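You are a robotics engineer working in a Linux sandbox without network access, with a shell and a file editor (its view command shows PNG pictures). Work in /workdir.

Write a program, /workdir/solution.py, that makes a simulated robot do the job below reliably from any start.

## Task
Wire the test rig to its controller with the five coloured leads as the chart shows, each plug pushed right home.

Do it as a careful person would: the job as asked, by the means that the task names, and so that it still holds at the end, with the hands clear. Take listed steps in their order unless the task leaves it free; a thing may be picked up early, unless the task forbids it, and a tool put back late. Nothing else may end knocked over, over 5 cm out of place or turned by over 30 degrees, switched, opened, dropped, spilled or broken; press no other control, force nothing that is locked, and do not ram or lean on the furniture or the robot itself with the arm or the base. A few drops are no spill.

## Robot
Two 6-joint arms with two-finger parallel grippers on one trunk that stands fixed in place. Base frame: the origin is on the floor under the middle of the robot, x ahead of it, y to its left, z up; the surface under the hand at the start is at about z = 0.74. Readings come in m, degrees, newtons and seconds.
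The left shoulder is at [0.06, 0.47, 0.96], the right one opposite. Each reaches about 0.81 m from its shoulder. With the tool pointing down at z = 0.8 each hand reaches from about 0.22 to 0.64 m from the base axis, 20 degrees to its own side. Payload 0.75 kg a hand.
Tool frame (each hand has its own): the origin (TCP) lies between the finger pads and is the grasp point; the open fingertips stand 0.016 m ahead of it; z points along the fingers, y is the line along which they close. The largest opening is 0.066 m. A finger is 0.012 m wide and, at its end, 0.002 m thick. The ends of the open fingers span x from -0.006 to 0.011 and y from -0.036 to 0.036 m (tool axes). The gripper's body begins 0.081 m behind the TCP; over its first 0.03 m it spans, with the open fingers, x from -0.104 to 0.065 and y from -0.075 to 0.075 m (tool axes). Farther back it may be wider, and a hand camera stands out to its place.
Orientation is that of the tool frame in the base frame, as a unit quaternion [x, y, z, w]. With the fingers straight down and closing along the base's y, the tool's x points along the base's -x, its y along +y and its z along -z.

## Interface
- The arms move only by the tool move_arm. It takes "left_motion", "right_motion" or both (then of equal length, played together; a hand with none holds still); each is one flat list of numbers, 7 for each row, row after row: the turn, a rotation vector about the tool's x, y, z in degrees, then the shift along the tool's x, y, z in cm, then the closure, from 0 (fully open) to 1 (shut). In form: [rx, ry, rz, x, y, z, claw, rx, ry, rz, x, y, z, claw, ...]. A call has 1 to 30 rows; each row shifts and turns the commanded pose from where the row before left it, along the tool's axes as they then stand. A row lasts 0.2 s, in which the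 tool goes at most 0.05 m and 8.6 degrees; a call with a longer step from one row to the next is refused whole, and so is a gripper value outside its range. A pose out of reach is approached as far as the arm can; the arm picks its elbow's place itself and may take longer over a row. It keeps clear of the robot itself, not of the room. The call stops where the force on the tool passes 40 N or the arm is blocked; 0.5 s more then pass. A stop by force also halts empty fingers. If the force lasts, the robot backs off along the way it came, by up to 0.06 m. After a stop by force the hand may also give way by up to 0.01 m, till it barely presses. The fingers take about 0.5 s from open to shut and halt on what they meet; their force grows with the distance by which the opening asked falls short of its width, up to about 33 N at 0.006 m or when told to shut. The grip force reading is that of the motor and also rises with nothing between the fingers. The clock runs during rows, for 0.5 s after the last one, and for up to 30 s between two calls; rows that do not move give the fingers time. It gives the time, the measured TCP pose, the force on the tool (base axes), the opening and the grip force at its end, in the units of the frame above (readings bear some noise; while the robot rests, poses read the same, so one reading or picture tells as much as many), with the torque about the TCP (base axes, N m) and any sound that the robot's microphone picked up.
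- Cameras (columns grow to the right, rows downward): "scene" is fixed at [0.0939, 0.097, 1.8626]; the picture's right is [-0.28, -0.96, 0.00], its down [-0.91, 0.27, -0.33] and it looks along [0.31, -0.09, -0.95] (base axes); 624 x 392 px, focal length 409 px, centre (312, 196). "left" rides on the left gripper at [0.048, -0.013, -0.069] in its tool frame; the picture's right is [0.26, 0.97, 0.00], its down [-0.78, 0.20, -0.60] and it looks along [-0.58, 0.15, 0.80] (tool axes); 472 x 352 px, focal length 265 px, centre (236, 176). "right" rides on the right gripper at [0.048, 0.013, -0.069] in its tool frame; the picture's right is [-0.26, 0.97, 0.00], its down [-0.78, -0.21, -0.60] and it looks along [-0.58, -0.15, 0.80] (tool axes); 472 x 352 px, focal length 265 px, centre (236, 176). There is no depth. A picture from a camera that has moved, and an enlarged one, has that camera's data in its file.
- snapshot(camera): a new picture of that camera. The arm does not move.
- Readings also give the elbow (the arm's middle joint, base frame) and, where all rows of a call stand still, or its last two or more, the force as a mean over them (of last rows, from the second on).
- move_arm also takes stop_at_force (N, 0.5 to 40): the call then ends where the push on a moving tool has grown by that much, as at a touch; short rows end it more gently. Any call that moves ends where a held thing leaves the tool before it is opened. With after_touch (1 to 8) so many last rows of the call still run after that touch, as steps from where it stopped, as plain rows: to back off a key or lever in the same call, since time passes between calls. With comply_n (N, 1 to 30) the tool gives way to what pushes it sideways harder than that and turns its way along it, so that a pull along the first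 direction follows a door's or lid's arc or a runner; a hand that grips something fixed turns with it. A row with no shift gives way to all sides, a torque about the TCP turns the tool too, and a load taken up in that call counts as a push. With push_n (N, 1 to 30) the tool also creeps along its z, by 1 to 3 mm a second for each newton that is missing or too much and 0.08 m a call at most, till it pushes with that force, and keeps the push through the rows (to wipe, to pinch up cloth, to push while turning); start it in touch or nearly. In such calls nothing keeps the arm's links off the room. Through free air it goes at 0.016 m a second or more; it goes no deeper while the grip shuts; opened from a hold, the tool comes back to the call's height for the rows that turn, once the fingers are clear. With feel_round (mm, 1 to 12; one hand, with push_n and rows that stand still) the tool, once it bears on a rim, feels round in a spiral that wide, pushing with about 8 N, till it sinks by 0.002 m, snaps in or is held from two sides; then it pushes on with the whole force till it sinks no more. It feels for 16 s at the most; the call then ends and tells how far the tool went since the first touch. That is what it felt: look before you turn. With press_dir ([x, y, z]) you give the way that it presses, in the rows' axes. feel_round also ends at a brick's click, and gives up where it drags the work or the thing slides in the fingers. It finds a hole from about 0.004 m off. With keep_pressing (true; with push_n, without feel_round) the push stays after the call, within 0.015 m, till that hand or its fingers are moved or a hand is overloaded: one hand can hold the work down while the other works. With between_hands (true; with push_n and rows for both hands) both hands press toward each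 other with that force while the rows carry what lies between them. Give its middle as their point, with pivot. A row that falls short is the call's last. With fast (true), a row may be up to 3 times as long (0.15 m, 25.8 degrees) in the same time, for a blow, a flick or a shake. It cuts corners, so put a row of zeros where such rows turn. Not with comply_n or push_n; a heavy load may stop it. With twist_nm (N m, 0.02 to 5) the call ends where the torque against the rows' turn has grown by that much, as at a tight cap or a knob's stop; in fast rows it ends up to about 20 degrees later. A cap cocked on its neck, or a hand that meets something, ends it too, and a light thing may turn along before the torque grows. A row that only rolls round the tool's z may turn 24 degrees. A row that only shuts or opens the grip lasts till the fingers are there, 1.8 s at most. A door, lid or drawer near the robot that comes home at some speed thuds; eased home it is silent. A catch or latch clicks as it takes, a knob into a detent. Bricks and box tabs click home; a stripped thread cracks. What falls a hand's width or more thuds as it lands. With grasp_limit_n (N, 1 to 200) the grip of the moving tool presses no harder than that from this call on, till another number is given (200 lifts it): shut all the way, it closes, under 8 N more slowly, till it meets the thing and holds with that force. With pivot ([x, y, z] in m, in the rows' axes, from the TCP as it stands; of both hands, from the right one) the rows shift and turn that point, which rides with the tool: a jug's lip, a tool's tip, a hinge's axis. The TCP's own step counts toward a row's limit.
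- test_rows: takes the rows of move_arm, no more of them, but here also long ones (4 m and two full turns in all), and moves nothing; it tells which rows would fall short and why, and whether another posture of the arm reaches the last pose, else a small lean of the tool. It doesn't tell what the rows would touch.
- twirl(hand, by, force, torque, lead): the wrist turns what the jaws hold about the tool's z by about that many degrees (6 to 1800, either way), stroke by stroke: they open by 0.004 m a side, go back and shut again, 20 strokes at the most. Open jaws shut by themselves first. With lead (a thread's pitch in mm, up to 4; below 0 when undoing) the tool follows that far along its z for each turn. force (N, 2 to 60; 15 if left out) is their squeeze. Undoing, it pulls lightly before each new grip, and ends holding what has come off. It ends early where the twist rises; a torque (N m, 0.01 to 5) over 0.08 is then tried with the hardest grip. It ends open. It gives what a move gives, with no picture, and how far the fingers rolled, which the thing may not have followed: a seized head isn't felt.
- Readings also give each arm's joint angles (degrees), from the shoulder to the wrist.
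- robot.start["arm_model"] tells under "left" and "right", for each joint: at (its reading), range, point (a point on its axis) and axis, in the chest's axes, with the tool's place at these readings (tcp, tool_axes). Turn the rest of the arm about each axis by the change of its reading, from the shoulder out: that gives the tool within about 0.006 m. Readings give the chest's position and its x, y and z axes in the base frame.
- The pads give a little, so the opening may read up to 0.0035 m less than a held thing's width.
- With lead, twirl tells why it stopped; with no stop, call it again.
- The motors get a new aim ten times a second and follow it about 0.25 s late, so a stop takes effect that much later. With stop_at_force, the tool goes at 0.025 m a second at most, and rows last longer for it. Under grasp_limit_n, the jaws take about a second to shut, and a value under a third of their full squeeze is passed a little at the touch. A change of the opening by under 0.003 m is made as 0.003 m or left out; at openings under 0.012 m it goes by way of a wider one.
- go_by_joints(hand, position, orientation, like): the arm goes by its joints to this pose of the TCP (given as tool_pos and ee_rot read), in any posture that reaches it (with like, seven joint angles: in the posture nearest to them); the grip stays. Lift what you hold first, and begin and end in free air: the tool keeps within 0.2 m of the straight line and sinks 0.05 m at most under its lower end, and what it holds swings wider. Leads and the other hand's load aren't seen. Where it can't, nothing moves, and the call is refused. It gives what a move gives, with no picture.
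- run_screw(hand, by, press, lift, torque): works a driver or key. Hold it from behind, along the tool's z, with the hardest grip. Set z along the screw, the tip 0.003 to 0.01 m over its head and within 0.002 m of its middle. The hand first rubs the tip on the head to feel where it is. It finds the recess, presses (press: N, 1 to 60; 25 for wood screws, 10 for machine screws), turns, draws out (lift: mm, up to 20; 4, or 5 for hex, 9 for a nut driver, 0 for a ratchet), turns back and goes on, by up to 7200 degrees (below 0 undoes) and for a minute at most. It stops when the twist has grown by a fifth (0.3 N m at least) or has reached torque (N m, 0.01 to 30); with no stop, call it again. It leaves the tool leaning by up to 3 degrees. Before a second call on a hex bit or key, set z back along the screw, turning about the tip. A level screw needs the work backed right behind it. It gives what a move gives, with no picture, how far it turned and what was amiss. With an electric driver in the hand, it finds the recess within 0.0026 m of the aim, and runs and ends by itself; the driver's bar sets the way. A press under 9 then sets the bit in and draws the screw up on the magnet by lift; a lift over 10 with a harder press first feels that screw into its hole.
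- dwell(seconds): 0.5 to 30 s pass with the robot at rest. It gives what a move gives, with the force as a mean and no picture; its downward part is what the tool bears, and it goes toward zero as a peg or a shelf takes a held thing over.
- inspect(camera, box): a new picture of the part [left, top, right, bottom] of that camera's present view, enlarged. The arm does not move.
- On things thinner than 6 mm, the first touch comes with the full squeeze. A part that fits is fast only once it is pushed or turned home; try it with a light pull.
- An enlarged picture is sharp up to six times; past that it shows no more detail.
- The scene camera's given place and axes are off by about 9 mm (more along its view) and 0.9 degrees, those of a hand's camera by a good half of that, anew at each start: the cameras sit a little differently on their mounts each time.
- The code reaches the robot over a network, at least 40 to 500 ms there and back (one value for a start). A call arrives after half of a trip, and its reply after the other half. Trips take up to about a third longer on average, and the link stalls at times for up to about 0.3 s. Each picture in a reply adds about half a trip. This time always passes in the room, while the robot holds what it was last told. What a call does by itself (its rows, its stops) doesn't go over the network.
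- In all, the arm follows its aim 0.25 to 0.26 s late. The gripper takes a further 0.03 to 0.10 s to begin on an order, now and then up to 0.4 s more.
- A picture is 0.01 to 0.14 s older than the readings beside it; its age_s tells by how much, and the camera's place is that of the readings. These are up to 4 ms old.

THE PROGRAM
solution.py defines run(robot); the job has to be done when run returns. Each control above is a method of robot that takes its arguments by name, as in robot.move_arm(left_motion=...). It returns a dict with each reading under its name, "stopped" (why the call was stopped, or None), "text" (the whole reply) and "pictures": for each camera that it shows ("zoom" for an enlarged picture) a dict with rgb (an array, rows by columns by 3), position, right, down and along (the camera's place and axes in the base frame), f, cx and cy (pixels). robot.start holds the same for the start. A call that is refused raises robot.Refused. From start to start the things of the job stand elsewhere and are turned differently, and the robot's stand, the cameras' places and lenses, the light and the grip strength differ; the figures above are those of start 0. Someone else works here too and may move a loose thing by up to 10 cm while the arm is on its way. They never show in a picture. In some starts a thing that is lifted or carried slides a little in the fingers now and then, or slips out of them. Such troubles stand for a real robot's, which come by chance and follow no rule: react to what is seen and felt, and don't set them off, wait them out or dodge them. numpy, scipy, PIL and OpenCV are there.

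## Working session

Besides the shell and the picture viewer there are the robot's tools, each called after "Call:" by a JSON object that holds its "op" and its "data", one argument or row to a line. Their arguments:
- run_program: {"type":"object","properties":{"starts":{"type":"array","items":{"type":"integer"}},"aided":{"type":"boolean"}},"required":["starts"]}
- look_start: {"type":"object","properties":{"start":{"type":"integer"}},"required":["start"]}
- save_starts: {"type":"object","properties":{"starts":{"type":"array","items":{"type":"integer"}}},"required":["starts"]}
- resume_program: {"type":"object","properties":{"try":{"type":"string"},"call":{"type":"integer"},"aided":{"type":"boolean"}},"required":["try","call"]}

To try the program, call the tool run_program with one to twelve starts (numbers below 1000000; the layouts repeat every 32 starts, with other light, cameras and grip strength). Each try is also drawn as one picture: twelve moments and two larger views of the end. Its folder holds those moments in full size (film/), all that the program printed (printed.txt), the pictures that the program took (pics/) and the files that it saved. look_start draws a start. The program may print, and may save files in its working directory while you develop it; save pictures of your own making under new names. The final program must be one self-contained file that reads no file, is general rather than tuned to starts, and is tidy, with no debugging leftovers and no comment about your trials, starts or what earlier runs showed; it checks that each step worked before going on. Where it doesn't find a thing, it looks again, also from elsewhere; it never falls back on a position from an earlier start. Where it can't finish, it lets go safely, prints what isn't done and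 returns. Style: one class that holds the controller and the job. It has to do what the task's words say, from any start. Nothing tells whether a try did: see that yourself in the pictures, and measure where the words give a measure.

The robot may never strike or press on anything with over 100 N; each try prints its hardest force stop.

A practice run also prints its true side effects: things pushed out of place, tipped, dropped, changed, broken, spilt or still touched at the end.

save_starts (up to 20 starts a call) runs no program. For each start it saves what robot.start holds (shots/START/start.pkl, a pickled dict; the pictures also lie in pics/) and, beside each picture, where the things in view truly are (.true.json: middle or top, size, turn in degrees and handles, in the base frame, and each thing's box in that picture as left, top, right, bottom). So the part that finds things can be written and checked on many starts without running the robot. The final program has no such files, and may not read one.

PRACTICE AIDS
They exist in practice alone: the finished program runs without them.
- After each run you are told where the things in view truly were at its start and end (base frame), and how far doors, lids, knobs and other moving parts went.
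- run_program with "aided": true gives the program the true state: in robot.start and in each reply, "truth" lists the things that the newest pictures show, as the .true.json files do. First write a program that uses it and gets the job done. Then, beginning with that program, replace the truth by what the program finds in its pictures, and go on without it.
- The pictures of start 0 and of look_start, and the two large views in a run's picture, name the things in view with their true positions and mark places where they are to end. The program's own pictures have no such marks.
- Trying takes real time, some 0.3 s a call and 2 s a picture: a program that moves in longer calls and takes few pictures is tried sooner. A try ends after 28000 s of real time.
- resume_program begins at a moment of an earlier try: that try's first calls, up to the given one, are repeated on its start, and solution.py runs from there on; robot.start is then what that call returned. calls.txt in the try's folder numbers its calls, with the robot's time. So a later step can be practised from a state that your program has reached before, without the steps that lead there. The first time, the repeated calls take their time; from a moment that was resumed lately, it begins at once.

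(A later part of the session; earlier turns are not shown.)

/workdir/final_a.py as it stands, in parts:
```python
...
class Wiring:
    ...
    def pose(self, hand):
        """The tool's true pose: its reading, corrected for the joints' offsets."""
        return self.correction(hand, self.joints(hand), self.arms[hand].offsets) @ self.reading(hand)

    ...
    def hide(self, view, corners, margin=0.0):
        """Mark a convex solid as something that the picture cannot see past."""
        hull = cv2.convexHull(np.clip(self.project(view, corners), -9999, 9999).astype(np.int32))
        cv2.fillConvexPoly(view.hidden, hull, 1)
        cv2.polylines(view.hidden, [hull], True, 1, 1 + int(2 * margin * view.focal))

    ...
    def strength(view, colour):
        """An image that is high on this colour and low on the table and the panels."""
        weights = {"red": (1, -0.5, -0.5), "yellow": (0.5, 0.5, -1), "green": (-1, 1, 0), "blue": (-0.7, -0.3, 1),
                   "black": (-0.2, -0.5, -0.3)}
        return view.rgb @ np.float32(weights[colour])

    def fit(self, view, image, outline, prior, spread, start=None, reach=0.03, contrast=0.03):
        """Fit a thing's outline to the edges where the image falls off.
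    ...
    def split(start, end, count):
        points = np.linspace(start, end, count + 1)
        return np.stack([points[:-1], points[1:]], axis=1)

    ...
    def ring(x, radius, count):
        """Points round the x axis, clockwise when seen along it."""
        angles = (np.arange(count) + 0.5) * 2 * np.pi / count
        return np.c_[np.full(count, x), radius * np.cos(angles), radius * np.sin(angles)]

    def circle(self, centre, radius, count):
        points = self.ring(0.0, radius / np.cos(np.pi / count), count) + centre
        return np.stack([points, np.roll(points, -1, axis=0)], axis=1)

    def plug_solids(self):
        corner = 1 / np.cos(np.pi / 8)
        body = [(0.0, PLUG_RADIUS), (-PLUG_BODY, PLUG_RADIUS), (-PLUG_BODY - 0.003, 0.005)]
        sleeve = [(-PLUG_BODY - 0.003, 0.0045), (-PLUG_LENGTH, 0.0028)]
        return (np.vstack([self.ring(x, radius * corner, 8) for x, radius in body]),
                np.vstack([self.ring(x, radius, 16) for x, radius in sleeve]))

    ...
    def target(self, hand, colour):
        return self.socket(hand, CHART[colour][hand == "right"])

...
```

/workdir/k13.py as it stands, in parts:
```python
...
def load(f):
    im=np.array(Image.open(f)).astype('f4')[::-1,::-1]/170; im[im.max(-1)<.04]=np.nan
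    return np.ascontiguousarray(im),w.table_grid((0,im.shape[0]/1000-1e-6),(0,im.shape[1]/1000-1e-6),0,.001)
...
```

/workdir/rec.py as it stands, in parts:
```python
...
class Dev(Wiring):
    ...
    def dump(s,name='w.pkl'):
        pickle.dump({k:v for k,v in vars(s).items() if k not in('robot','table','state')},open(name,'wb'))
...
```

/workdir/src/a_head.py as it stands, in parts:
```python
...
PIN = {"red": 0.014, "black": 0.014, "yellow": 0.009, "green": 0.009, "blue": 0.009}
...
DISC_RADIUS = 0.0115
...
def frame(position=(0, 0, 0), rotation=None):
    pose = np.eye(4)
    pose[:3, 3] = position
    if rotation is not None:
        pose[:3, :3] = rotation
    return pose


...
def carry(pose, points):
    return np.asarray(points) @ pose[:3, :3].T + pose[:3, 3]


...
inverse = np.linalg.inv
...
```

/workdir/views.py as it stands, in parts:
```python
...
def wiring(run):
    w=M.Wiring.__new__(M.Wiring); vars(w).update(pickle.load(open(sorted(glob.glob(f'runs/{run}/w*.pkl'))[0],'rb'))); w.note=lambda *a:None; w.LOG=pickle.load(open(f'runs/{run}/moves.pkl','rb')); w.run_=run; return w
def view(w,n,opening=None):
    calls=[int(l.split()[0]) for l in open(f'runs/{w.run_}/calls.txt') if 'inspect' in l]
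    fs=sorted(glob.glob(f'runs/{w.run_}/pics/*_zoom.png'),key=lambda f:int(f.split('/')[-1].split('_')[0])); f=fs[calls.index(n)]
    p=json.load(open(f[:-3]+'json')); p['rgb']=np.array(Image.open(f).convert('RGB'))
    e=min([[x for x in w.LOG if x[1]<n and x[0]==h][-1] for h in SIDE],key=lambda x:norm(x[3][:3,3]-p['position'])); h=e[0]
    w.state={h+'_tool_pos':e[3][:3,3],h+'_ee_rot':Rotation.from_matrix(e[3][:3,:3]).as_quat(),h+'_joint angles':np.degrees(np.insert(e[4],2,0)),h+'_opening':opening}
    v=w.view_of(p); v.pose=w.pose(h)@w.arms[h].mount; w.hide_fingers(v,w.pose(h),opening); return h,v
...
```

```bash
cd /workdir && cat > k33.py <<'E'
import re,glob,pickle,numpy as np
np.set_printoptions(precision=1,suppress=True,linewidth=170)
def vec(s): return np.array([float(x) for x in re.split(r'[ ,]+',s.strip()) if x])
R=[]
for f in sorted(glob.glob('runs/0[2-9]*/log.txt')):
    run=f.split('/')[1]
    if int(run[:3])<26: continue
    cur=None; hand=col=None; boxz={}; boxx={}; pend=[]; tries=0
    for l in open(f):
        m=re.match(r'survey (\w+) \d+ \[(.*?)\] \[(.*?)\] (\S+)',l)
        if m: boxz[m[1]]=vec(m[3]); boxx[m[1]]=vec(m[2])
        m=re.match(r' \[(\d+)\] (\w+) (.*)',l)
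        if not m: continue
        n,tag,rest=int(m[1]),m[2],m[3]; V=re.findall(r'\[(.*?)\]',rest)
        if tag=='insert': hand,col=rest.split(); tries=0; state='ins'; pend=[]
        elif tag=='held' and hand in boxz:
            cur=dict(run=run,n=n,hand=hand,col=col,held=vec(V[0]),hypr=vec(V[1]),hh=rest.split('hits')[1].split(),k=tries,press=[],box=boxz[hand],off=boxx[hand],seat='?'); tries+=1; R.append(cur); pend.append(cur)
        elif tag=='socket' and cur is not None and 'sock' not in cur: cur['sock']=vec(V[0]); cur['sh']=rest.split('hits')[1].split()
        elif tag=='inhand' and cur is not None: cur['inhand']=vec(V[0]); cur['roll']=float(rest.split(']')[1].split()[1]); cur['tilt']=float(rest.split(']')[1].split()[0])
        elif tag=='press' and cur is not None: cur['press'].append((int(rest.split()[0]),vec(V[0]),vec(V[1])))
        elif tag=='pressed' and cur is not None: cur['end']=(int(rest.split()[0]),vec(V[0]),vec(V[1])); cur=None
        elif tag=='seat' and pend:
            p=rest.split()
            if p[0]==hand and p[1]==col: pend[-1]['seat']=None if p[2]=='None' else float(p[2]); pend=[]; cur=None
pickle.dump(R,open('ins.pkl','wb')); print(len(R),sum('end' in r for r in R))
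E
python3 k33.py; grep -n "note" src/f_job.py src/e_job.py | cut -c1-220; python3 - <<'E'
import pickle,numpy as np
R=pickle.load(open('/workdir/ins.pkl','rb'))
R=[r for r in R if 'sock' in r and r['press']]
for r in R:
    r['dz']=r['sock'][2]-r['box'][2]-50
    r['pin']=14 if r['col'] in('red','black') else 9
good=[r for r in R if r['seat'] not in('?',None) and r['seat']<1.8 and 'end' in r]
print(len(R),len(good),'empty',sum(r['seat'] is None for r in R),'retry',sum(r['seat']=='?' for r in R),'out',sum(r['seat'] not in('?',None) and r['seat']>=1.8 for r in R))
for hand in('left','right'):
  for pin in(14,9):
    g=[r for r in good if r['hand']==hand and r['pin']==pin and r['k']==0]
    dz=np.array([r['dz'] for r in g]); 
    # position when last pressed lightly after seating
    e=np.array([r['press'][-1][1] for r in g]); e2=np.array([r['end'][1] for r in g])
    print(hand,pin,len(g),'dz %.2f+-%.2f'%(dz.mean(),dz.std()),'end',e2.mean(0).round(2),e2.std(0).round(2),'slope x',np.polyfit(dz,e2[:,0],1).round(2),'r',np.corrcoef(dz,e2[:,0])[0,1].round(2),'slope z',np.polyfit(dz,e2[:,2],1).round(2),'r',np.corrcoef(dz,e2[:,2])[0,1].round(2))
E
```

```text
683 347
src/f_job.py:17:        self.note("scan", rgb)
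src/f_job.py:297:        self.note("sight", view, plug, hits)
src/f_job.py:325:        self.note("held", view, plug, hits)
src/f_job.py:339:        self.note("socket", view, seen, hits, segments)
src/f_job.py:356:            self.note("sight", view, plug, hits)
src/f_job.py:381:        self.note("plan", hand, grip.way, grip.firm, round(grip.cost, 1), self.room(plug @ grip.tool, grip.opening))
src/f_job.py:411:        self.note("edge", view, plug, start, entry, risk(start))
src/f_job.py:433:        self.note("foul", view, plug, self.share(view, view.others, self.block(plug, (-0.026, -0.003, 0.004), (0, 0.003, 0.004))))
src/f_job.py:442:            self.note("gripped", hand, self.opening(hand))
src/f_job.py:471:        self.note("tug", hand, end, tool, round(heading(tool)))
src/f_job.py:476:        self.note("gripped", hand, self.opening(hand))
src/f_job.py:488:        self.note("spot", hand, spot, round(heading(spot)))
src/f_job.py:505:            self.note("putback", hand, colour)
src/f_job.py:535:            self.note("inhand", load.pose, round(np.degrees(np.arctan2(load.pose[2, 0], -load.pose[0, 0])), 1), load.roll, self.room(home, 0.015))
src/f_job.py:554:            self.note("press", force, gap(self.pose(hand), home)[:3], self.state[hand + "_ft_force"])
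src/f_job.py:562:        self.note("pressed", force, gap(self.pose(hand), home)[:3], self.state[hand + "_ft_force"])
src/f_job.py:572:            self.note("RELAXED", hand, self.force(hand) / 1000)
src/f_job.py:628:            self.note("seat", hand, colour, out and round(1000 * out, 1))
src/f_job.py:680:        self.note("finalcheck")
682 266 empty 8 retry 97 out 22
left 14 46 dz 0.65+-1.08 end [ 2.22 -0.24  0.5 ] [2.07 0.63 0.96] slope x [0.29 2.03] r 0.15 slope z [-0.23  0.65] r -0.25
left 9 90 dz 0.36+-0.46 end [ 1.24 -0.48  0.06] [1.16 0.77 0.69] slope x [0.57 1.03] r 0.22 slope z [-0.33  0.18] r -0.22
right 14 29 dz 0.12+-0.36 end [0.33 0.71 0.12] [0.71 0.58 0.62] slope x [1.16 0.19] r 0.6 slope z [-0.42  0.17] r -0.25
right 9 100 dz 0.37+-0.50 end [1.68 0.29 0.14] [1.49 0.55 0.77] slope x [-0.06  1.7 ] r -0.02 slope z [-0.24  0.23] r -0.16
```

```bash
cd /workdir && cat > k34.py <<'E'
import pickle,numpy as np
np.set_printoptions(precision=1,suppress=True,linewidth=190)
R=pickle.load(open('/workdir/ins.pkl','rb'))
R=[r for r in R if 'sock' in r and r['press']]
for r in R:
    r['dz']=r['sock'][2]-r['box'][2]-50
    r['pin']=14 if r['col'] in('red','black') else 9
    r['out']='retry' if r['seat']=='?' else 'empty' if r['seat'] is None else 'ok' if r['seat']<1.8 else 'out'
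if __name__=='__main__':
  from collections import Counter
  for hand in('left','right'):
    for pin in(14,9):
      g=[r for r in R if r['hand']==hand and r['pin']==pin and r['k']==0]
      print(hand,pin,len(g),Counter(r['out'] for r in g),'dz pct',np.percentile([r['dz'] for r in g],[1,10,50,90,99]))
  for lo,hi in((-9,-1),(-1,-.3),(-.3,.3),(.3,1),(1,2),(2,3),(3,9)):
      g=[r for r in R if lo<=r['dz']<hi and r['k']==0]; print(lo,hi,len(g),dict(Counter(r['out'] for r in g)))
  for r in R:
    if r['out'] in('empty','out') or r['dz']>2.5:
      print(r['run'][:3],r['run'][9:],r['n'],r['hand'][0],r['col'][:3],r['k'],'dz %.1f'%r['dz'],r['out'],r['seat'],np.array([p[1][0] for p in r['press'][1:]]),r['end'][1] if 'end' in r else 'stop')
E
python3 k34.py
```

```text
left 14 123 Counter({'ok': 102, 'out': 12, 'empty': 6, 'retry': 3}) dz pct [-1.2 -0.2  0.5  1.7  5.1]
left 9 173 Counter({'ok': 168, 'retry': 3, 'out': 2}) dz pct [-1.  -0.2  0.3  1.   1.5]
right 14 118 Counter({'ok': 102, 'retry': 13, 'out': 3}) dz pct [-0.8 -0.3  0.2  0.7  1.2]
right 9 190 Counter({'ok': 172, 'retry': 16, 'out': 2}) dz pct [-0.6 -0.2  0.4  1.1  1.4]
-9 -1 6 {'ok': 6}
-1 -0.3 45 {'ok': 44, 'retry': 1}
-0.3 0.3 233 {'ok': 225, 'retry': 4, 'out': 4}
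0.3 1 238 {'ok': 215, 'out': 7, 'retry': 16}
1 2 69 {'ok': 48, 'out': 7, 'retry': 14}
2 3 3 {'ok': 3}
3 9 10 {'ok': 3, 'empty': 6, 'out': 1}
026 13 348 l bla 0 dz 0.6 out 4.1 [-10.9  -7.9  -4.7  -3.7  -3.1  -1.2  -0.4   3. ] stop
026 48 410 l blu 0 dz 1.5 out 5.7 [-5.1 -3.6 -2.6] stop
030 1001 443 r blu 0 dz 0.6 out 4.3 [-6.7 -4.2 -3.4 -2.3 -1.9] [-1.8  0.9  0.2]
030 11 493 r bla 1 dz 0.5 out 6.6 [-9.6 -7.6 -4.8 -3.8 -3.2] stop
030 23 316 l gre 0 dz 0.1 out 6.0 [-6.8 -5.4 -3.7 -3.2 -2.7 -2.2 -2.  -1.6] [-0.9  0.4  1.1]
030 26 216 l red 0 dz 1.0 out 7.0 [-10.1  -7.   -4.5  -2.3  -1.5  -0.7  -0.3   0.2] [0.9 0.5 0.5]
030 26 348 l bla 0 dz 0.2 out 5.3 [-9.9 -6.  -4.4 -3.7 -2. ] [-1.7 -0.6  0.8]
030 4 1125 r gre 3 dz 1.4 empty None [-12.7  -8.4] [-7.5  0.2  4.6]
030 4 1228 r gre 3 dz 1.4 out 7.6 [-13.3  -9.1  -7.2  -5.2  -3.7  -3.3  -3.1  -1.9] [-1.1  0.5  5.2]
032 2016 98 r bla 1 dz 0.3 out 3.1 [-11.6 -10.   -6.4  -6. ] stop
032 2016 414 r red 3 dz 0.4 empty None [-12.5 -12.3 -12. ] stop
032 2020 216 l red 0 dz 3.1 ok 0.6 [-10.5  -7.2  -3.6  -0.9  -0.3   1.5] [ 3.3 -0.3 -0.5]
032 2020 348 l bla 0 dz 3.6 ok 0.5 [-9.6 -5.9 -2.5 -0.8  0.7] [ 3.1 -0.3 -0.2]
032 2023 128 r red 0 dz 0.8 out 4.6 [-9.3 -5.2 -2.6] stop
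037 3017 389 l red 0 dz 0.7 out 5.2 [-11.1  -8.7  -4.9  -3.1] stop
037 3018 206 l red 0 dz 0.5 out 4.5 [-10.1  -7.6  -4.3  -2.3  -1.8] stop
037 3019 191 l bla 0 dz 0.3 out 5.4 [-9.8 -6.2 -5.7 -5. ] stop
037 3022 75 l red 0 dz 1.2 out 3.8 [-10.2  -7.7  -4.   -2.8  -1.9] [-1.7 -1.   0.2]
037 3023 48 l red 0 dz 1.2 out 4.8 [-11.4  -8.3  -4.3  -2.3  -1.9  -1.4] stop
037 3023 77 r red 0 dz -0.1 out 6.4 [-10.3  -8.7  -6.4  -5.5  -5. ] stop
037 3023 338 l bla 0 dz 1.0 out 4.9 [-10.   -5.8  -4.1  -3.   -1.4  -0.6   1.9] [ 5.9 -1.8  1.5]
037 3025 64 r red 0 dz 1.2 out 6.1 [-10.   -7.8  -5.2] stop
039 4004 136 l bla 0 dz 5.1 empty None [-10.6 -10.5 -10.2 -10.   -9.5  -8.4  -5.1] [4.8 1.7 6. ]
039 4004 194 l bla 0 dz 5.1 empty None [-9.6 -9.1 -8.6 -8.4 -6.6 -6.1 -4. ] [8.4 1.8 7.1]
039 4004 290 r yel 0 dz 0.5 out 5.2 [-6.  -4.6 -3.8 -2.9 -2.1 -1.1 -0.6 -0.1] stop
039 4004 404 l bla 0 dz 5.2 ok -0.2 [-10.8  -7.9  -3.8  -0.1   2.6] [ 3.   0.3 -0.6]
039 4004 445 l red 0 dz 4.2 empty None [-10.6 -10.   -9.9  -9.7  -8.7  -7.2  -4.2   0.8] [12.6  2.3 12.1]
039 4004 498 l red 0 dz 4.7 empty None [-9.6 -8.9 -8.7 -8.  -7.5 -6.  -1.2] [ 9.7  3.  10.5]
039 4004 534 l red 0 dz 4.0 empty None [-10.2  -9.4  -9.   -7.9  -4.5   0.6] [ 7.9 -0.7  7.3]
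039 4004 572 l red 0 dz 4.1 empty None [-10.6 -10.4 -10.2  -9.8  -9.1  -7.8  -3.5] stop
039 4004 607 l red 0 dz 4.1 out 6.6 [-9.7 -8.6 -5.5 -2.5 -1.9 -1.4] stop
039 4026 354 l bla 0 dz -0.2 out 5.3 [-10.8  -9.9  -6.8  -5.2] stop
039 4027 263 l bla 0 dz 1.7 out 6.4 [-11.2  -9.2  -6.7  -4.7] stop
```

```bash
cd /workdir && cat > k35.py <<'E'
from k34 import *
for pin in(14,9):
  for out in('ok','out','retry','empty'):
    g=[r for r in R if r['pin']==pin and r['out']==out]
    print('pin',pin,out,len(g))
    for i,f in enumerate((2,6,9,12,14,16)):
        v=[]
        for r in g:
            seq=[p[1][0] for p in r['press'][1:]]+([r['end'][1][0]] if 'end' in r else [])
            if len(seq)>i: v.append(-seq[i])
        if v and f<16: print('   after',f,len(v),np.percentile(v,[0,5,50,95,99,100]))
print('retry cases')
for r in R:
    if r['out']=='retry': print(r['run'][:3],r['run'][9:],r['n'],r['hand'][0],r['col'][:3],r['k'],'dz %.1f'%r['dz'],np.array([p[1][0] for p in r['press'][1:]]),r['end'][1] if 'end' in r else 'stop')
E
python3 k35.py | head -120
```

```text
pin 14 ok 212
   after 2 212 [ 8.   9.6 10.5 11.9 12.3 12.6]
   after 6 212 [ 3.6  5.1  7.   9.7 10.7 11.3]
   after 9 212 [-0.6  2.   4.4  6.7  7.7  9.1]
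   after 12 208 [-2.8 -1.4  0.7  5.   5.7  8.4]
   after 14 169 [-5.6 -2.1 -0.4  3.1  4.3  7.9]
pin 14 out 17
   after 2 17 [ 9.3  9.5 10.1 11.4 11.6 11.6]
   after 6 17 [ 5.2  5.7  7.8  9.9 10.  10. ]
   after 9 17 [2.6 3.7 4.8 6.7 6.8 6.8]
   after 12 15 [2.3 2.3 3.7 5.6 5.9 6. ]
   after 14 10 [1.4 1.4 1.9 4.2 4.8 5. ]
pin 14 retry 32
   after 2 32 [ 8.7  9.5 11.4 13.4 13.9 14. ]
   after 6 32 [ 4.6  5.5  8.7 13.3 13.7 13.8]
   after 9 31 [ 3.7  4.2  6.2 13.1 13.6 13.7]
   after 12 18 [ 3.4  3.5  5.1 11.1 11.7 11.9]
   after 14 10 [ 3.3  3.5  4.6 11.3 11.6 11.7]
pin 14 empty 7
   after 2 7 [ 9.6  9.6 10.6 11.9 12.4 12.5]
   after 6 7 [ 8.9  9.  10.  11.8 12.2 12.3]
   after 9 7 [ 8.6  8.6  9.9 11.5 11.9 12. ]
   after 12 6 [ 7.9  7.9  9.1  9.9 10.  10. ]
   after 14 6 [4.5 5.  8.1 9.4 9.5 9.5]
pin 9 ok 343
   after 2 343 [4.5 5.4 6.3 7.2 7.5 8.4]
   after 6 343 [1.9 3.2 4.4 5.7 6.2 6.4]
   after 9 343 [-2.2 -0.7  2.8  4.5  4.8  5.4]
   after 12 336 [-2.7 -1.6 -0.5  2.8  3.8  4.1]
   after 14 297 [-2.6 -2.  -0.9  0.3  1.3  2.4]
pin 9 out 5
   after 2 5 [ 5.1  5.3  6.7 12.  13.  13.3]
   after 6 5 [3.6 3.7 4.6 8.4 9.  9.1]
   after 9 5 [2.6 2.8 3.7 6.5 7.1 7.2]
   after 12 4 [2.3 2.4 3.  4.9 5.1 5.2]
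   after 14 4 [1.9 1.9 2.4 3.5 3.7 3.7]
pin 9 retry 65
   after 2 65 [ 5.3  8.7 12.8 14.2 14.4 14.5]
   after 6 65 [ 3.1  8.   9.1 10.4 11.3 11.6]
   after 9 65 [2.4 7.5 8.  8.5 8.6 8.7]
   after 12 3 [-1.1 -0.6  4.3  7.2  7.4  7.5]
   after 14 3 [-1.4 -0.8  4.1  7.   7.2  7.3]
pin 9 empty 1
   after 2 1 [12.7 12.7 12.7 12.7 12.7 12.7]
   after 6 1 [8.4 8.4 8.4 8.4 8.4 8.4]
   after 9 1 [7.5 7.5 7.5 7.5 7.5 7.5]
retry cases
030 1022 328 r bla 0 dz 0.3 [-10.7  -6.7  -4.4  -3.4] stop
030 1022 339 r bla 1 dz 0.7 [-10.6  -6.5  -5.1  -4.4  -3.7  -3.3] stop
030 1022 352 r bla 2 dz 0.8 [-12.   -9.3  -6.2  -5.5  -4.7] stop
030 11 107 l blu 0 dz 0.8 [-8.2 -8.1] [-8.  -2.3  0.7]
030 11 265 l gre 0 dz 0.8 [-6.5 -5.4 -4.7 -4.3 -4.1 -3.9 -3.7] stop
030 11 413 r bla 0 dz 0.6 [-12.   -8.8  -5.1  -4.3  -4. ] stop
030 11 425 r bla 1 dz 0.9 [-9.2 -5.  -4.5 -4.1 -3.8] stop
030 11 437 r bla 2 dz 0.7 [-12.7 -11.4  -8.3  -5.5] stop
030 11 448 r bla 3 dz 0.7 [-8.7 -4.6 -3.7 -3.5] stop
030 11 481 r bla 0 dz 0.7 [-10.2  -7.1  -4.1  -3.5  -3.3] stop
030 20 369 r bla 0 dz 0.4 [-11.5  -8.1  -6.3  -4.7] stop
030 23 200 r red 0 dz 0.2 [-13.7 -13.6] [-13.4   4.    0.7]
030 4 163 r bla 0 dz -0.4 [-11.8  -9.2  -8.5  -8.2  -7.7] stop
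030 4 175 r bla 1 dz -0.2 [-11.5  -9.1  -8.   -6.9  -6.3  -6.1] stop
030 4 392 r gre 0 dz 1.2 [-5.3 -3.1 -2.4  1.1  1.4  1.9  2.8] [ 3.9 -0.1  0.2]
030 4 408 r gre 1 dz 1.1 [-13.9  -9.2] [-8.1 -0.8  4.4]
030 4 421 r gre 2 dz 1.7 [-12.8  -9.5] [-7.8 -0.2  3.7]
030 4 434 r gre 3 dz 0.9 [-13.1  -9.7] [-7.6 -0.7  4.8]
030 4 472 r gre 0 dz 1.2 [-12.7  -9. ] [-8.5 -1.2  3.2]
030 4 485 r gre 1 dz 0.9 [-12.5  -8.5] [-8.4 -0.6  2.9]
030 4 498 r gre 2 dz 1.0 [-12.1  -9. ] [-8.1 -2.1  3.5]
030 4 511 r gre 3 dz 0.9 [-12.9  -9.9] [-7.5  0.7  3.5]
030 4 548 r gre 0 dz 1.2 [-11.7  -8.4] [-8.2  2.4  3.6]
030 4 561 r gre 1 dz 1.5 [-12.8 -10.2] [-8.3  0.1  3.1]
030 4 574 r gre 2 dz 1.5 [-12.8  -9.2] [-7.6 -0.9  3.8]
030 4 587 r gre 3 dz 0.9 [-13.  -10.4] [-7.8 -2.9  4.5]
030 4 624 r gre 0 dz 1.2 [-13.   -9.4] [-8.4 -3.4  2.4]
030 4 637 r gre 1 dz 1.4 [-10.5  -9.1] [-7.8 -4.6  2.4]
030 4 650 r gre 2 dz 1.2 [-12.5  -8. ] [-7.9  0.5  2.6]
030 4 663 r gre 3 dz 1.6 [-12.3  -8.8] [-7.7 -1.6  2. ]
030 4 700 r gre 0 dz 1.2 [-12.2  -8.4] [-8.   0.2  3.3]
030 4 713 r gre 1 dz 1.0 [-11.7  -9.7] [-7.9  1.7  4.9]
030 4 726 r gre 2 dz 0.9 [-13.4  -9.2] [-7.9 -0.3  6.1]
030 4 739 r gre 3 dz 1.7 [-12.4 -10. ] [-8.  -2.2  3.2]
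030 4 776 r gre 0 dz 1.2 [-13.3  -8.6] [-8.2  0.4  4.8]
030 4 789 r gre 1 dz 1.2 [-12.6  -9. ] [-8.6 -3.1  3.7]
030 4 802 r gre 2 dz 1.1 [-13.1 -10.1] [-8.5  0.5  3.5]
030 4 815 r gre 3 dz 1.1 [-12.3  -9. ] [-8.5 -1.8  3.9]
030 4 852 r gre 0 dz 0.9 [-13.5  -8.5] [-8.4 -0.8  4.3]
030 4 865 r gre 1 dz 1.0 [-12.4  -9.1] [-8.  -0.8  3. ]
030 4 878 r gre 2 dz 0.9 [-11.6  -8.1] [-7.9 -0.6  3.7]
030 4 891 r gre 3 dz 1.0 [-12.5  -8.2] [-7.8 -1.6  3. ]
030 4 928 r gre 0 dz 1.2 [-13.4  -8.2] [-7.8 -2.6  2.9]
030 4 941 r gre 1 dz 0.5 [-12.1  -9.1] [-7.9 -0.   3.9]
030 4 954 r gre 2 dz 1.0 [-12.3  -8. ] [-7.5 -1.   5.1]
030 4 967 r gre 3 dz 1.2 [-12.9  -8.4  -7.4  -7.5  -7.3  -7.   -6.8  -5.8] [-4.8 -0.3  5.9]
030 4 1010 r gre 0 dz 1.0 [-13.   -9.9] [-8.5 -0.8  3. ]
030 4 1023 r gre 1 dz 0.8 [-12.6  -8.1] [-7.9 -2.2  3.1]
030 4 1036 r gre 2 dz 1.2 [-12.1  -8.5] [-7.7  1.6  5.1]
030 4 1049 r gre 3 dz 0.8 [-13.3  -9.6] [-7.9 -2.   4. ]
030 4 1086 r gre 0 dz 0.9 [-11.8  -8.2] [-8.1  0.9  4.6]
030 4 1099 r gre 1 dz 0.8 [-12.8  -8.9] [-7.7 -1.   4.5]
030 4 1112 r gre 2 dz 1.1 [-12.   -8.7] [-7.7  0.7  2.7]
030 4 1189 r gre 0 dz 1.3 [-13.6  -9.2] [-8.  -3.4  5.4]
030 4 1202 r gre 1 dz 1.2 [-11.9  -9.1] [-7.7 -0.9  2.2]
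030 4 1215 r gre 2 dz 1.0 [-12.8  -8. ] [-7.7 -0.6  4.4]
030 4 1285 r gre 0 dz 1.2 [-11.8  -8.9] [-7.8  0.3  3.2]
030 4 1298 r gre 1 dz 0.9 [-12.5  -9.1] [-8.1 -0.5  3.4]
030 4 1311 r gre 2 dz 0.9 [-13.2  -9.2] [-8.2 -1.4  3.4]
030 4 1324 r gre 3 dz 1.1 [-13.7 -10.3] [-7.8 -0.4  4.8]
030 4 1361 r gre 0 dz 1.1 [-13.4  -8.3] [-8.1  0.8  4.1]
030 4 1374 r gre 1 dz 1.0 [-13.6 -10.1] [-8.1 -0.1  4.7]
030 4 1387 r gre 2 dz 0.8 [-13.4  -9.3] [-8.2 -1.2  3. ]
030 4 1400 r gre 3 dz 0.9 [-12.7  -9.6] [-7.9 -2.3  3.2]
030 4 1437 r gre 0 dz 0.7 [-12.4  -8.9] [-8.7 -2.2  3. ]
030 4 1450 r gre 1 dz 1.0 [-12.4 -10. ] [-8.1  0.3  2.4]
030 4 1463 r gre 2 dz 1.1 [-14.1  -9.6] [-8.6 -1.8  3.6]
030 4 1476 r gre 3 dz 0.9 [-13.6  -8.7] [-8.2 -0.6  4.5]
030 4 1513 r gre 0 dz 1.0 [-12.9  -9.8] [-8.1 -1.1  4.2]
030 4 1526 r gre 1 dz 1.2 [-13.8 -11.6] [-8.   0.3  3.5]
030 4 1539 r gre 2 dz 1.1 [-13.2 -10.8] [-8.5 -2.   2. ]
030 4 1552 r gre 3 dz 0.8 [-14.3 -10.4] [-8.3 -1.4  3.9]
030 4 1589 r gre 0 dz 0.5 [-14.2 -10.3] [-8.3 -0.   3.2]
```

```bash
cd /workdir && cat k32.py; cat dev.py; sed -n 328,342p src/f_job.py; sed -n 519,566p src/f_job.py; nproc
```

```text
from views import *
import sys,time
rng=np.random.default_rng(0); ims=[]; n_all=0; T=[]
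for run in sys.argv[2:]:
    w=wiring(run)
    for (_,n,col,p,yaw,hit,miss,second) in sights(run):
        if p[0]<.19 or hit/(hit+miss+1e-9)>.82 or n>800: continue
        try: h,v=view(w,n,.036 if second else .05)
        except Exception as e: continue
        w.look=lambda *a:v; got=[]; w.note=lambda tag,*a:got.append(a)
        z=TABLE+PLUG_RADIUS; eye=v.pose[:3,3]; q=eye+(p-eye)*(z-eye[2])/(p[2]-eye[2])
        g=frame(q)@turn('z',yaw); t0=time.time()
        try: w.sight(h,col,g,.006 if second else .04); ok=True
        except RuntimeError: ok=False
        T.append(time.time()-t0)
        _,pl,hits=got[-1]; n_all+=1
        if dip(pl)>8 or not ok:
            im=dev.overlay(w,v,w.plug_outline(v)(pl),pl,hits); c=w.project(v,carry(pl,(-.018,0,0))).astype(int); r=110 if second else 75
            im=cv2.resize(np.pad(im,((r,r),(r,r),(0,0)))[max(c[1],0):max(c[1],0)+2*r,max(c[0],0):max(c[0],0)+2*r],(170,170)).copy()
            cv2.putText(im,f'{run[9:]}:{n} {hit}/{miss}>{int(np.nansum(hits))}/{int(np.sum(hits==0))}',(2,12),0,.4,(255,0,255),1); cv2.putText(im,f'd{dip(pl):.0f} z{1000*pl[2,3]:.0f} {"" if ok else "X"}',(2,165),0,.45,(255,0,255),1); ims.append(im)
print(n_all,len(ims),np.max(T))
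dev.sheet(ims[:48],8,sys.argv[1])
import importlib,types,glob,pickle,sys,os,time,json
import numpy as np,cv2
from PIL import Image
np.set_printoptions(precision=4,suppress=True,linewidth=170)
def source(): return ''.join(open(f).read() for f in sorted(glob.glob('/workdir/src/[a-y]_*.py')))
def module():
    m=types.ModuleType('sol'); exec(compile(source(),'sol','exec'),m.__dict__); return m
class Fake:
    def __init__(s,start): s.start=start; s.pic=None
    def snapshot(s,camera): return {'pictures':{camera:s.pic}}
    def inspect(s,camera,box): return {'pictures':{'zoom':s.pic}}
def overlay(w,view,segs=None,pose=None,hits=None,sc=1):
    im=np.clip(view.rgb*170,0,255); im[view.hidden>0]=im[view.hidden>0]*.7+(40,0,40); im=cv2.resize(im.astype('u1'),None,fx=sc,fy=sc,interpolation=cv2.INTER_CUBIC)
    if segs is not None:
        uv=w.project(view,segs.mean(1)@pose[:3,:3].T+pose[:3,3])
        for i,q in enumerate(uv):
            c=(0,255,255) if hits is None or len(hits)!=len(uv) or hits[i]==1 else (255,0,255) if hits[i]==0 else (120,120,120)
            if np.abs(q).max()<3000: cv2.circle(im,(int(q[0]*sc),int(q[1]*sc)),1,c,-1)
    return im
def sheet(ims,cols=4,out='/workdir/v/m.png'):
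    H=max(i.shape[0] for i in ims);W=max(i.shape[1] for i in ims);g=np.zeros(((len(ims)+cols-1)//cols*H,cols*W,3),'u1')
    for k,i in enumerate(ims): g[k//cols*H:k//cols*H+i.shape[0],k%cols*W:k%cols*W+i.shape[1]]=i
    Image.fromarray(g).save(out)
        return self.unrolled(inverse(tool) @ plug)

    def fit_socket(self, view, socket, plug, colour, spread):
        """A socket's pose, bettered by what the picture shows of its disc past the plug."""
        pin = np.vstack([self.ring(x, 0.003, 8) for x in (0, PIN[colour])])
        for solid in (*self.plug_solids(), pin):
            self.hide(view, carry(plug, solid), 0.003)
        segments = self.circle((0, 0, 0), DISC_RADIUS, 64)
        shifts = np.mgrid[-1:2, -1:2, -1:2].reshape(3, -1).T * spread
        seen, hits = self.best_fit(view, self.strength(view, "black"), lambda pose: segments, socket,
                                   [*spread, 0.01, 0.01, 0.01], shifts, reach=0.015)
        self.note("socket", view, seen, hits, segments)
        return seen if np.nansum(hits) > 10 and np.nanmean(hits) > 0.6 else socket

    def stands_out(self, hand, colour):
                return True
        return False

    def insert(self, hand, colour):
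        """Line the held plug up with its socket and push it in."""
        load, pin = self.arms[hand].load, PIN[colour]
        for up, within in ((0, 0.002), (0, 0.001), (-0.002, 0.001), (0.002, 0.001)):
            if not self.holds(hand):
                raise RuntimeError("the plug slipped from the fingers")
            self.settle(hand, self.offer(hand, 0.04), 0.003, 2)
            view = self.look(hand, np.vstack([self.plug_box(self.pose(hand) @ load.pose, 0.012),
                                              carry(load.socket, self.ring(0, 0.016, 8))]))
            load.pose = self.fit_held(hand, view)
            load.socket = frame((0, 0, up)) @ self.fit_socket(
                view, self.target(hand, colour), self.pose(hand) @ load.pose, colour, (0.0003, 0.002, 0.002))
            home = self.offer(hand, 0.0)
            self.note("inhand", load.pose, round(np.degrees(np.arctan2(load.pose[2, 0], -load.pose[0, 0])), 1), load.roll, self.room(home, 0.015))
            if self.room(home, 0.015) < 0.001 or not is_close(load.pose, inverse(self.hold()), 0.012, 14):
                raise RuntimeError("the plug has slid too far in the fingers")
            for back in (0.014, 0.008, 0.003):
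                self.move(hand, self.offer(hand, pin + back), stride=0.012)
            self.settle(hand, self.offer(hand, pin + 0.003), within, 3)
            # A plug that jams half way in goes on better with a new grip.
            if self.press(hand, home, load.socket[:3, 0], pin, PUSHES) < pin / 2 and self.holds(hand):
                return
            self.drive({hand: [self.offer(hand, pin + 0.01)]}, 0.005)
        raise RuntimeError("the plug does not go into its socket")

    def press(self, hand, home, way, pin, pushes):
        """Push the held plug on, ever harder, till it sinks no more; returns how far it is from home."""
        def remainder():
            return (home[:3, 3] - self.pose(hand)[:3, 3]) @ way

        for force in pushes:
            left = remainder()
            self.note("press", force, gap(self.pose(hand), home)[:3], self.state[hand + "_ft_force"])
            goal = min(left - np.clip(left, 0.001, 0.003), pin - 0.004)
            if self.drive({hand: [frame(-goal * way) @ home]}, 0.004, force * way):
                return remainder()
            seated = force >= 16 and remainder() < 0.002 and left - remainder() < 0.0004
            missed = force >= 9 and remainder() > pin - 0.0015
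            if seated or missed or remainder() < -0.003:
                break
        self.note("pressed", force, gap(self.pose(hand), home)[:3], self.state[hand + "_ft_force"])
        self.ease_off(hand, way)
        return remainder()

    def ease_off(self, hand, way):
2
```

```bash
cd /workdir && cat views.py; cat ed.py
```

```text
import dev,glob,re,json,pickle,numpy as np,cv2
from PIL import Image
M=dev.module(); globals().update({k:v for k,v in vars(M).items() if not k.startswith('__')})
def wiring(run):
    w=M.Wiring.__new__(M.Wiring); vars(w).update(pickle.load(open(sorted(glob.glob(f'runs/{run}/w*.pkl'))[0],'rb'))); w.note=lambda *a:None; w.LOG=pickle.load(open(f'runs/{run}/moves.pkl','rb')); w.run_=run; return w
def view(w,n,opening=None):
    calls=[int(l.split()[0]) for l in open(f'runs/{w.run_}/calls.txt') if 'inspect' in l]
    fs=sorted(glob.glob(f'runs/{w.run_}/pics/*_zoom.png'),key=lambda f:int(f.split('/')[-1].split('_')[0])); f=fs[calls.index(n)]
    p=json.load(open(f[:-3]+'json')); p['rgb']=np.array(Image.open(f).convert('RGB'))
    e=min([[x for x in w.LOG if x[1]<n and x[0]==h][-1] for h in SIDE],key=lambda x:norm(x[3][:3,3]-p['position'])); h=e[0]
    w.state={h+'_tool_pos':e[3][:3,3],h+'_ee_rot':Rotation.from_matrix(e[3][:3,:3]).as_quat(),h+'_joint angles':np.degrees(np.insert(e[4],2,0)),h+'_opening':opening}
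    v=w.view_of(p); v.pose=w.pose(h)@w.arms[h].mount; w.hide_fingers(v,w.pose(h),opening); return h,v
def sights(run):
    L=open(f'runs/{run}/log.txt').read().split('\n'); col=None; out=[]; second=False
    for i,l in enumerate(L):
        if l.startswith('=='): col=l.split()[3]
        m=re.match(r' \[(\d+)\] sight \[(.*?)\] ypr \[(.*?)\] hits (\d+) (\d+)',l)
        if m and float(m[2].split()[2])<785: out.append((run,int(m[1]),col,np.array(m[2].split(),float)/1000,float(m[3].split()[0]),int(m[4]),int(m[5]),' plan ' in L[i-1]))
    return out
def sub(f,a,b):
    f='/workdir/src/'+f; s=open(f).read(); assert s.count(a)==1,(f,a,s.count(a)); open(f,'w').write(s.replace(a,b))
def between(f,a,b,new):
    f='/workdir/src/'+f; s=open(f).read(); i=s.index(a); j=s.index(b,i+1); open(f,'w').write(s[:i]+new+s[j:])
```

```bash
cd /workdir && cat > k36.py <<'E'
from views import *
from k34 import R
import copy,sys
out=[]; W={}
for r in R:
    if r['run']=='030_start4' or r['k']>0 or int(r['run'][:3])<30: continue
    if r['run'] not in W: W={r['run']:wiring(r['run'])}
    w=W[r['run']]
    try: h,v=view(w,r['n'],0.0146)
    except Exception as e: continue
    if h!=r['hand']: continue
    plug=frame(r['held']/1000,Rotation.from_euler('ZYX',r['hypr'],degrees=True).as_matrix())
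    sock=w.target(h,r['col']); res={}
    pin=np.vstack([w.ring(x,0.003,8) for x in (0,PIN[r['col']])])
    for solid in (*w.plug_solids(),pin): w.hide(v,carry(plug,solid),0.003)
    seg=w.circle((0,0,0),DISC_RADIUS,64); im=w.strength(v,'black')
    start=frame(r['sock']/1000,sock[:3,:3])
    for name,sp in dict(old=(.0003,.002,.002),free=(.02,.02,.02),mid=(.002,.002,.002),zfix=(.003,.002,.0003)).items():
        p,hits=w.fit(v,im,lambda pose:seg,sock,[*sp,.01,.01,.01],start,reach=0.012)
        res[name]=(1000*(inverse(sock)@p)[:3,3],int(np.nansum(hits)),int(np.sum(hits==0)))
    r['res']=res; r['ray']=(sock[:3,3]-v.pose[:3,3])*1000; out.append(r)
pickle.dump(out,open('ins2.pkl','wb')); print(len(out))
E
time python3 k36.py && cat > k37.py <<'E'
import pickle,numpy as np
np.set_printoptions(precision=2,suppress=True,linewidth=190)
R=pickle.load(open('ins2.pkl','rb'))
print('ray',np.mean([r['ray'] for r in R],0))
for hand in('left','right'):
  for cols in(('red',),('black',),('yellow','green','blue')):
    g=[r for r in R if r['hand']==hand and r['col'] in cols]
    print(hand,cols,len(g))
    for k in('old','free','mid','zfix'):
        d=np.array([r['res'][k][0] for r in g]); print('   ',k,np.median(d,0),d.std(0),'hits',np.mean([r['res'][k][1] for r in g]).round(0),np.mean([r['res'][k][2] for r in g]).round(1))
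for r in R:
    if r['dz']>1.6: print(r['run'],r['n'],r['hand'][0],r['col'],r['out'],*[f"{k}{r['res'][k][0]}" for k in r['res']])
E
python3 k37.py
```

```text
461
ray [130.24  -0.08 -54.97]
left ('red',) 51
    old [ 0.02 -0.24  0.64] [0.1  1.32 1.36] hits 34.0 0.2
    free [ 0.48 -0.16  0.63] [1.83 1.3  0.75] hits 34.0 0.0
    mid [ 0.42 -0.18  0.7 ] [1.36 1.3  0.9 ] hits 34.0 0.0
    zfix [ 1.05 -0.18  0.24] [3.03 1.31 0.2 ] hits 34.0 0.6
left ('black',) 46
    old [0.   0.15 0.42] [0.09 1.03 1.42] hits 35.0 0.4
    free [0.   0.1  0.38] [1.76 1.14 0.85] hits 36.0 0.0
    mid [0.01 0.05 0.38] [1.24 1.1  0.98] hits 36.0 0.0
    zfix [0.53 0.16 0.18] [3.23 1.26 0.19] hits 35.0 0.5
left ('yellow', 'green', 'blue') 135
    old [-0.07  0.53  0.33] [0.09 0.69 0.5 ] hits 40.0 0.1
    free [-0.66  0.41  0.57] [0.82 0.72 0.5 ] hits 40.0 0.0
    mid [-0.56  0.42  0.54] [0.66 0.69 0.46] hits 40.0 0.0
    zfix [0.1  0.55 0.23] [0.97 0.66 0.2 ] hits 40.0 0.2
right ('red',) 47
    old [-0.04 -0.53  0.28] [0.07 0.42 0.5 ] hits 36.0 0.1
    free [-0.52 -0.44  0.5 ] [0.9  0.47 0.44] hits 35.0 0.0
    mid [-0.32 -0.43  0.42] [0.69 0.44 0.41] hits 35.0 0.0
    zfix [ 0.2  -0.58  0.15] [1.01 0.42 0.17] hits 36.0 0.1
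right ('black',) 46
    old [-0.04 -0.6   0.27] [0.06 0.51 0.32] hits 35.0 0.0
    free [-0.44 -0.53  0.37] [0.6  0.56 0.27] hits 35.0 0.0
    mid [-0.36 -0.55  0.36] [0.48 0.53 0.26] hits 35.0 0.0
    zfix [ 0.16 -0.61  0.13] [0.65 0.53 0.13] hits 35.0 0.0
right ('yellow', 'green', 'blue') 136
    old [-0.07 -0.38  0.35] [0.08 0.42 0.44] hits 40.0 0.0
    free [-0.63 -0.31  0.53] [0.65 0.45 0.36] hits 40.0 0.0
    mid [-0.51 -0.3   0.49] [0.54 0.44 0.35] hits 40.0 0.0
    zfix [ 0.17 -0.45  0.23] [0.86 0.46 0.16] hits 40.0 0.0
032_start2000 314 l blue ok old[-0.07 -1.13  1.71] free[-0.51 -1.21  1.88] mid[-0.36 -1.18  1.82] zfix[ 2.56 -0.63  0.53]
032_start2020 216 l red ok old[ 0.09 -2.08  3.09] free[ 3.49 -1.86  1.6 ] mid[ 2.3  -1.94  2.12] zfix[ 6.42 -1.66  0.26]
032_start2020 348 l black ok old[ 0.1  -1.52  3.56] free[ 3.38 -1.56  2.13] mid[ 2.47 -1.55  2.52] zfix[ 7.55 -1.55  0.35]
037_start3029 249 l red ok old[0.19 1.05 2.43] free[1.55 1.05 1.87] mid[1.42 1.05 1.92] zfix[4.45 1.02 0.51]
039_start4004 136 l black empty old[ 0.14 -3.46  5.57] free[ 5.82 -3.82  3.36] mid[ 4.32 -3.73  3.93] zfix[12.79 -4.22  0.58]
039_start4004 194 l black empty old[ 0.13 -3.44  5.55] free[ 5.85 -3.85  3.19] mid[ 4.13 -3.73  3.87] zfix[12.27 -4.24  0.52]
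039_start4004 404 l black ok old[ 0.13 -3.18  5.39] free[ 5.88 -3.63  3.04] mid[ 4.09 -3.5   3.76] zfix[12.01 -4.03  0.53]
039_start4004 445 l red empty old[ 0.1  -3.95  4.28] free[ 4.98 -3.99  2.32] mid[ 3.03 -3.98  3.1 ] zfix[ 9.68 -4.01  0.4 ]
039_start4004 498 l red empty old[ 0.15 -3.84  4.82] free[ 5.42 -3.74  2.66] mid[ 4.32 -3.76  3.11] zfix[10.62 -3.62  0.5 ]
039_start4004 534 l red empty old[ 0.11 -3.9   4.03] free[ 4.57 -3.91  2.16] mid[ 3.12 -3.91  2.76] zfix[ 8.7  -3.92  0.36]
039_start4004 572 l red empty old[ 0.12 -3.91  4.13] free[ 4.77 -3.85  2.27] mid[ 3.38 -3.87  2.83] zfix[ 9.32 -3.8   0.42]
039_start4004 607 l red out old[ 0.13 -3.57  4.08] free[ 4.9  -3.5   2.16] mid[ 3.66 -3.52  2.65] zfix[ 8.95 -3.44  0.41]
039_start4023 178 l red retry old[ 0.19 -1.41  1.77] free[ 1.71 -1.42  1.09] mid[ 1.66 -1.41  1.12] zfix[ 3.12 -1.41  0.41]
039_start4027 203 l red ok old[ 0.16 -2.02  2.13] free[ 1.28 -1.99  1.74] mid[ 1.22 -1.99  1.76] zfix[ 4.51 -1.87  0.53]
039_start4027 263 l black out old[ 0.18 -1.58  1.62] free[ 1.1  -1.56  1.29] mid[ 1.09 -1.56  1.29] zfix[ 3.18 -1.48  0.49]
real	0m18.042s
user	0m16.467s
sys	0m0.584s
```

```bash
cd /workdir && cat > k38.py <<'E'
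import pickle,numpy as np
np.set_printoptions(precision=2,suppress=True,linewidth=190)
R=pickle.load(open('ins2.pkl','rb'))
for pin in(14,9):
    g=[r for r in R if r['pin']==pin and r['out']=='ok' and len(r['press'])>=5]
    x=np.array([r['res']['free'][0][0] for r in g]); dz=np.array([r['res']['free'][0][2]-r['res']['old'][0][2] for r in g])
    last=np.array([r['press'][-1][1] for r in g]); mid=np.array([r['press'][3][1] for r in g])
    print(pin,len(g),'x: slope',np.polyfit(x,last[:,0],1),'r',np.corrcoef(x,last[:,0])[0,1].round(2),'| z: slope',np.polyfit(dz,mid[:,2],1),'r',np.corrcoef(dz,mid[:,2])[0,1].round(2),'mean z',mid[:,2].mean().round(2),last[:,2].mean().round(2))
from collections import Counter
for lo,hi in((-9,-1.5),(-1.5,-.8),(-.8,0),(0,1),(1,3),(3,9)):
    print(lo,hi,dict(Counter(r['out'] for r in R if lo<=r['res']['free'][0][0]<hi)))
for r in R:
    if r['res']['free'][0][0]<-2 : print(r['run'],r['n'],r['hand'][0],r['col'],r['out'],*[f"{k}{r['res'][k]}" for k in('old','free')],np.array([p[1][0] for p in r['press'][1:]]).round(1))
E
python3 k38.py
```

```text
14 153 x: slope [0.49 0.79] r 0.55 | z: slope [ 0.29 -0.28] r 0.23 mean z -0.26 -0.03
9 259 x: slope [0.31 1.27] r 0.32 | z: slope [ 0.12 -0.09] r 0.07 mean z -0.07 -0.06
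-9 -1.5 {'ok': 34, 'out': 1}
-1.5 -0.8 {'ok': 117, 'retry': 3, 'out': 3}
-0.8 0 {'ok': 167, 'out': 2, 'retry': 10}
0 1 {'ok': 77, 'retry': 4, 'out': 4}
1 3 {'ok': 22, 'out': 5, 'retry': 1}
3 9 {'ok': 3, 'out': 2, 'empty': 6}
030_start11 296 r green ok old(array([-0.21, -0.26, -0.62]), 45, 0) free(array([-2.04,  0.11,  0.21]), 45, 0) [-5.6 -3.7 -0.   0.9  1.6  2.7]
030_start20 119 l blue ok old(array([-0.21,  0.82, -0.34]), 45, 0) free(array([-2.06,  0.47,  0.45]), 43, 0) [-6.8 -5.5 -4.4 -0.2 -0.2]
032_start2000 135 l yellow ok old(array([-0.21,  0.32, -0.89]), 45, 0) free(array([-2.27, -0.02, -0.04]), 45, 0) [-6.6 -4.2 -0.5  0.6  0.9]
032_start2015 71 l blue ok old(array([-0.03, -0.54,  1.32]), 30, 0) free(array([-2.22, -1.08,  2.18]), 30, 0) [-7.4 -6.  -4.5 -0.2]
032_start2015 129 l yellow ok old(array([-0.05, -0.42,  0.25]), 30, 0) free(array([-2.23, -0.94,  1.17]), 30, 0) [-6.6 -5.  -3.6 -0.1  0.4]
037_start3016 242 l red ok old(array([-0.06,  0.61, -0.25]), 31, 0) free(array([-2.28,  0.15,  0.6 ]), 30, 0) [-10.8  -7.1  -3.   -0.7]
037_start3016 297 l black ok old(array([-0.04,  0.31, -0.18]), 29, 1) free(array([-2.11, -0.14,  0.63]), 29, 0) [-10.8  -7.3  -5.   -0.9  -0.8]
037_start3022 105 r red ok old(array([-0.1 , -0.64, -0.33]), 32, 3) free(array([-2.37, -0.18,  0.5 ]), 33, 0) [-10.4  -7.   -5.5  -4.6  -4.    0.1   0.6]
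037_start3022 159 l blue ok old(array([-0.16,  0.76, -0.88]), 35, 4) free(array([-2.88,  0.75,  0.15]), 38, 0) [-6.6 -4.9 -3.8 -0.1 -0. ]
037_start3022 304 l green ok old(array([-0.2 ,  0.86, -0.42]), 43, 0) free(array([-2.11,  0.43,  0.31]), 40, 0) [-7.  -5.5 -4.4 -1.7  0.2]
037_start3029 69 l blue ok old(array([-0.19,  0.95, -1.14]), 42, 1) free(array([-3.  ,  0.54,  0.11]), 43, 0) [-7.3 -5.1 -4.4 -0.3 -0.1]
037_start3029 353 r green ok old(array([-0.2 , -0.6 , -0.85]), 45, 0) free(array([-2.31, -0.25, -0.01]), 45, 0) [-6.9 -5.7 -5.  -1.6 -0.2]
039_start4028 415 l blue ok old(array([-0.24,  1.82,  0.39]), 44, 0) free(array([-2.13,  1.62,  1.08]), 43, 0) [-7.5 -6.4 -4.9 -3.9 -1.5  0.3]
039_start4029 190 r green ok old(array([-0.29, -0.77, -0.41]), 47, 0) free(array([-2.17, -0.45,  0.4 ]), 47, 0) [-6.5 -4.3 -1.   0.4  0.6]
```

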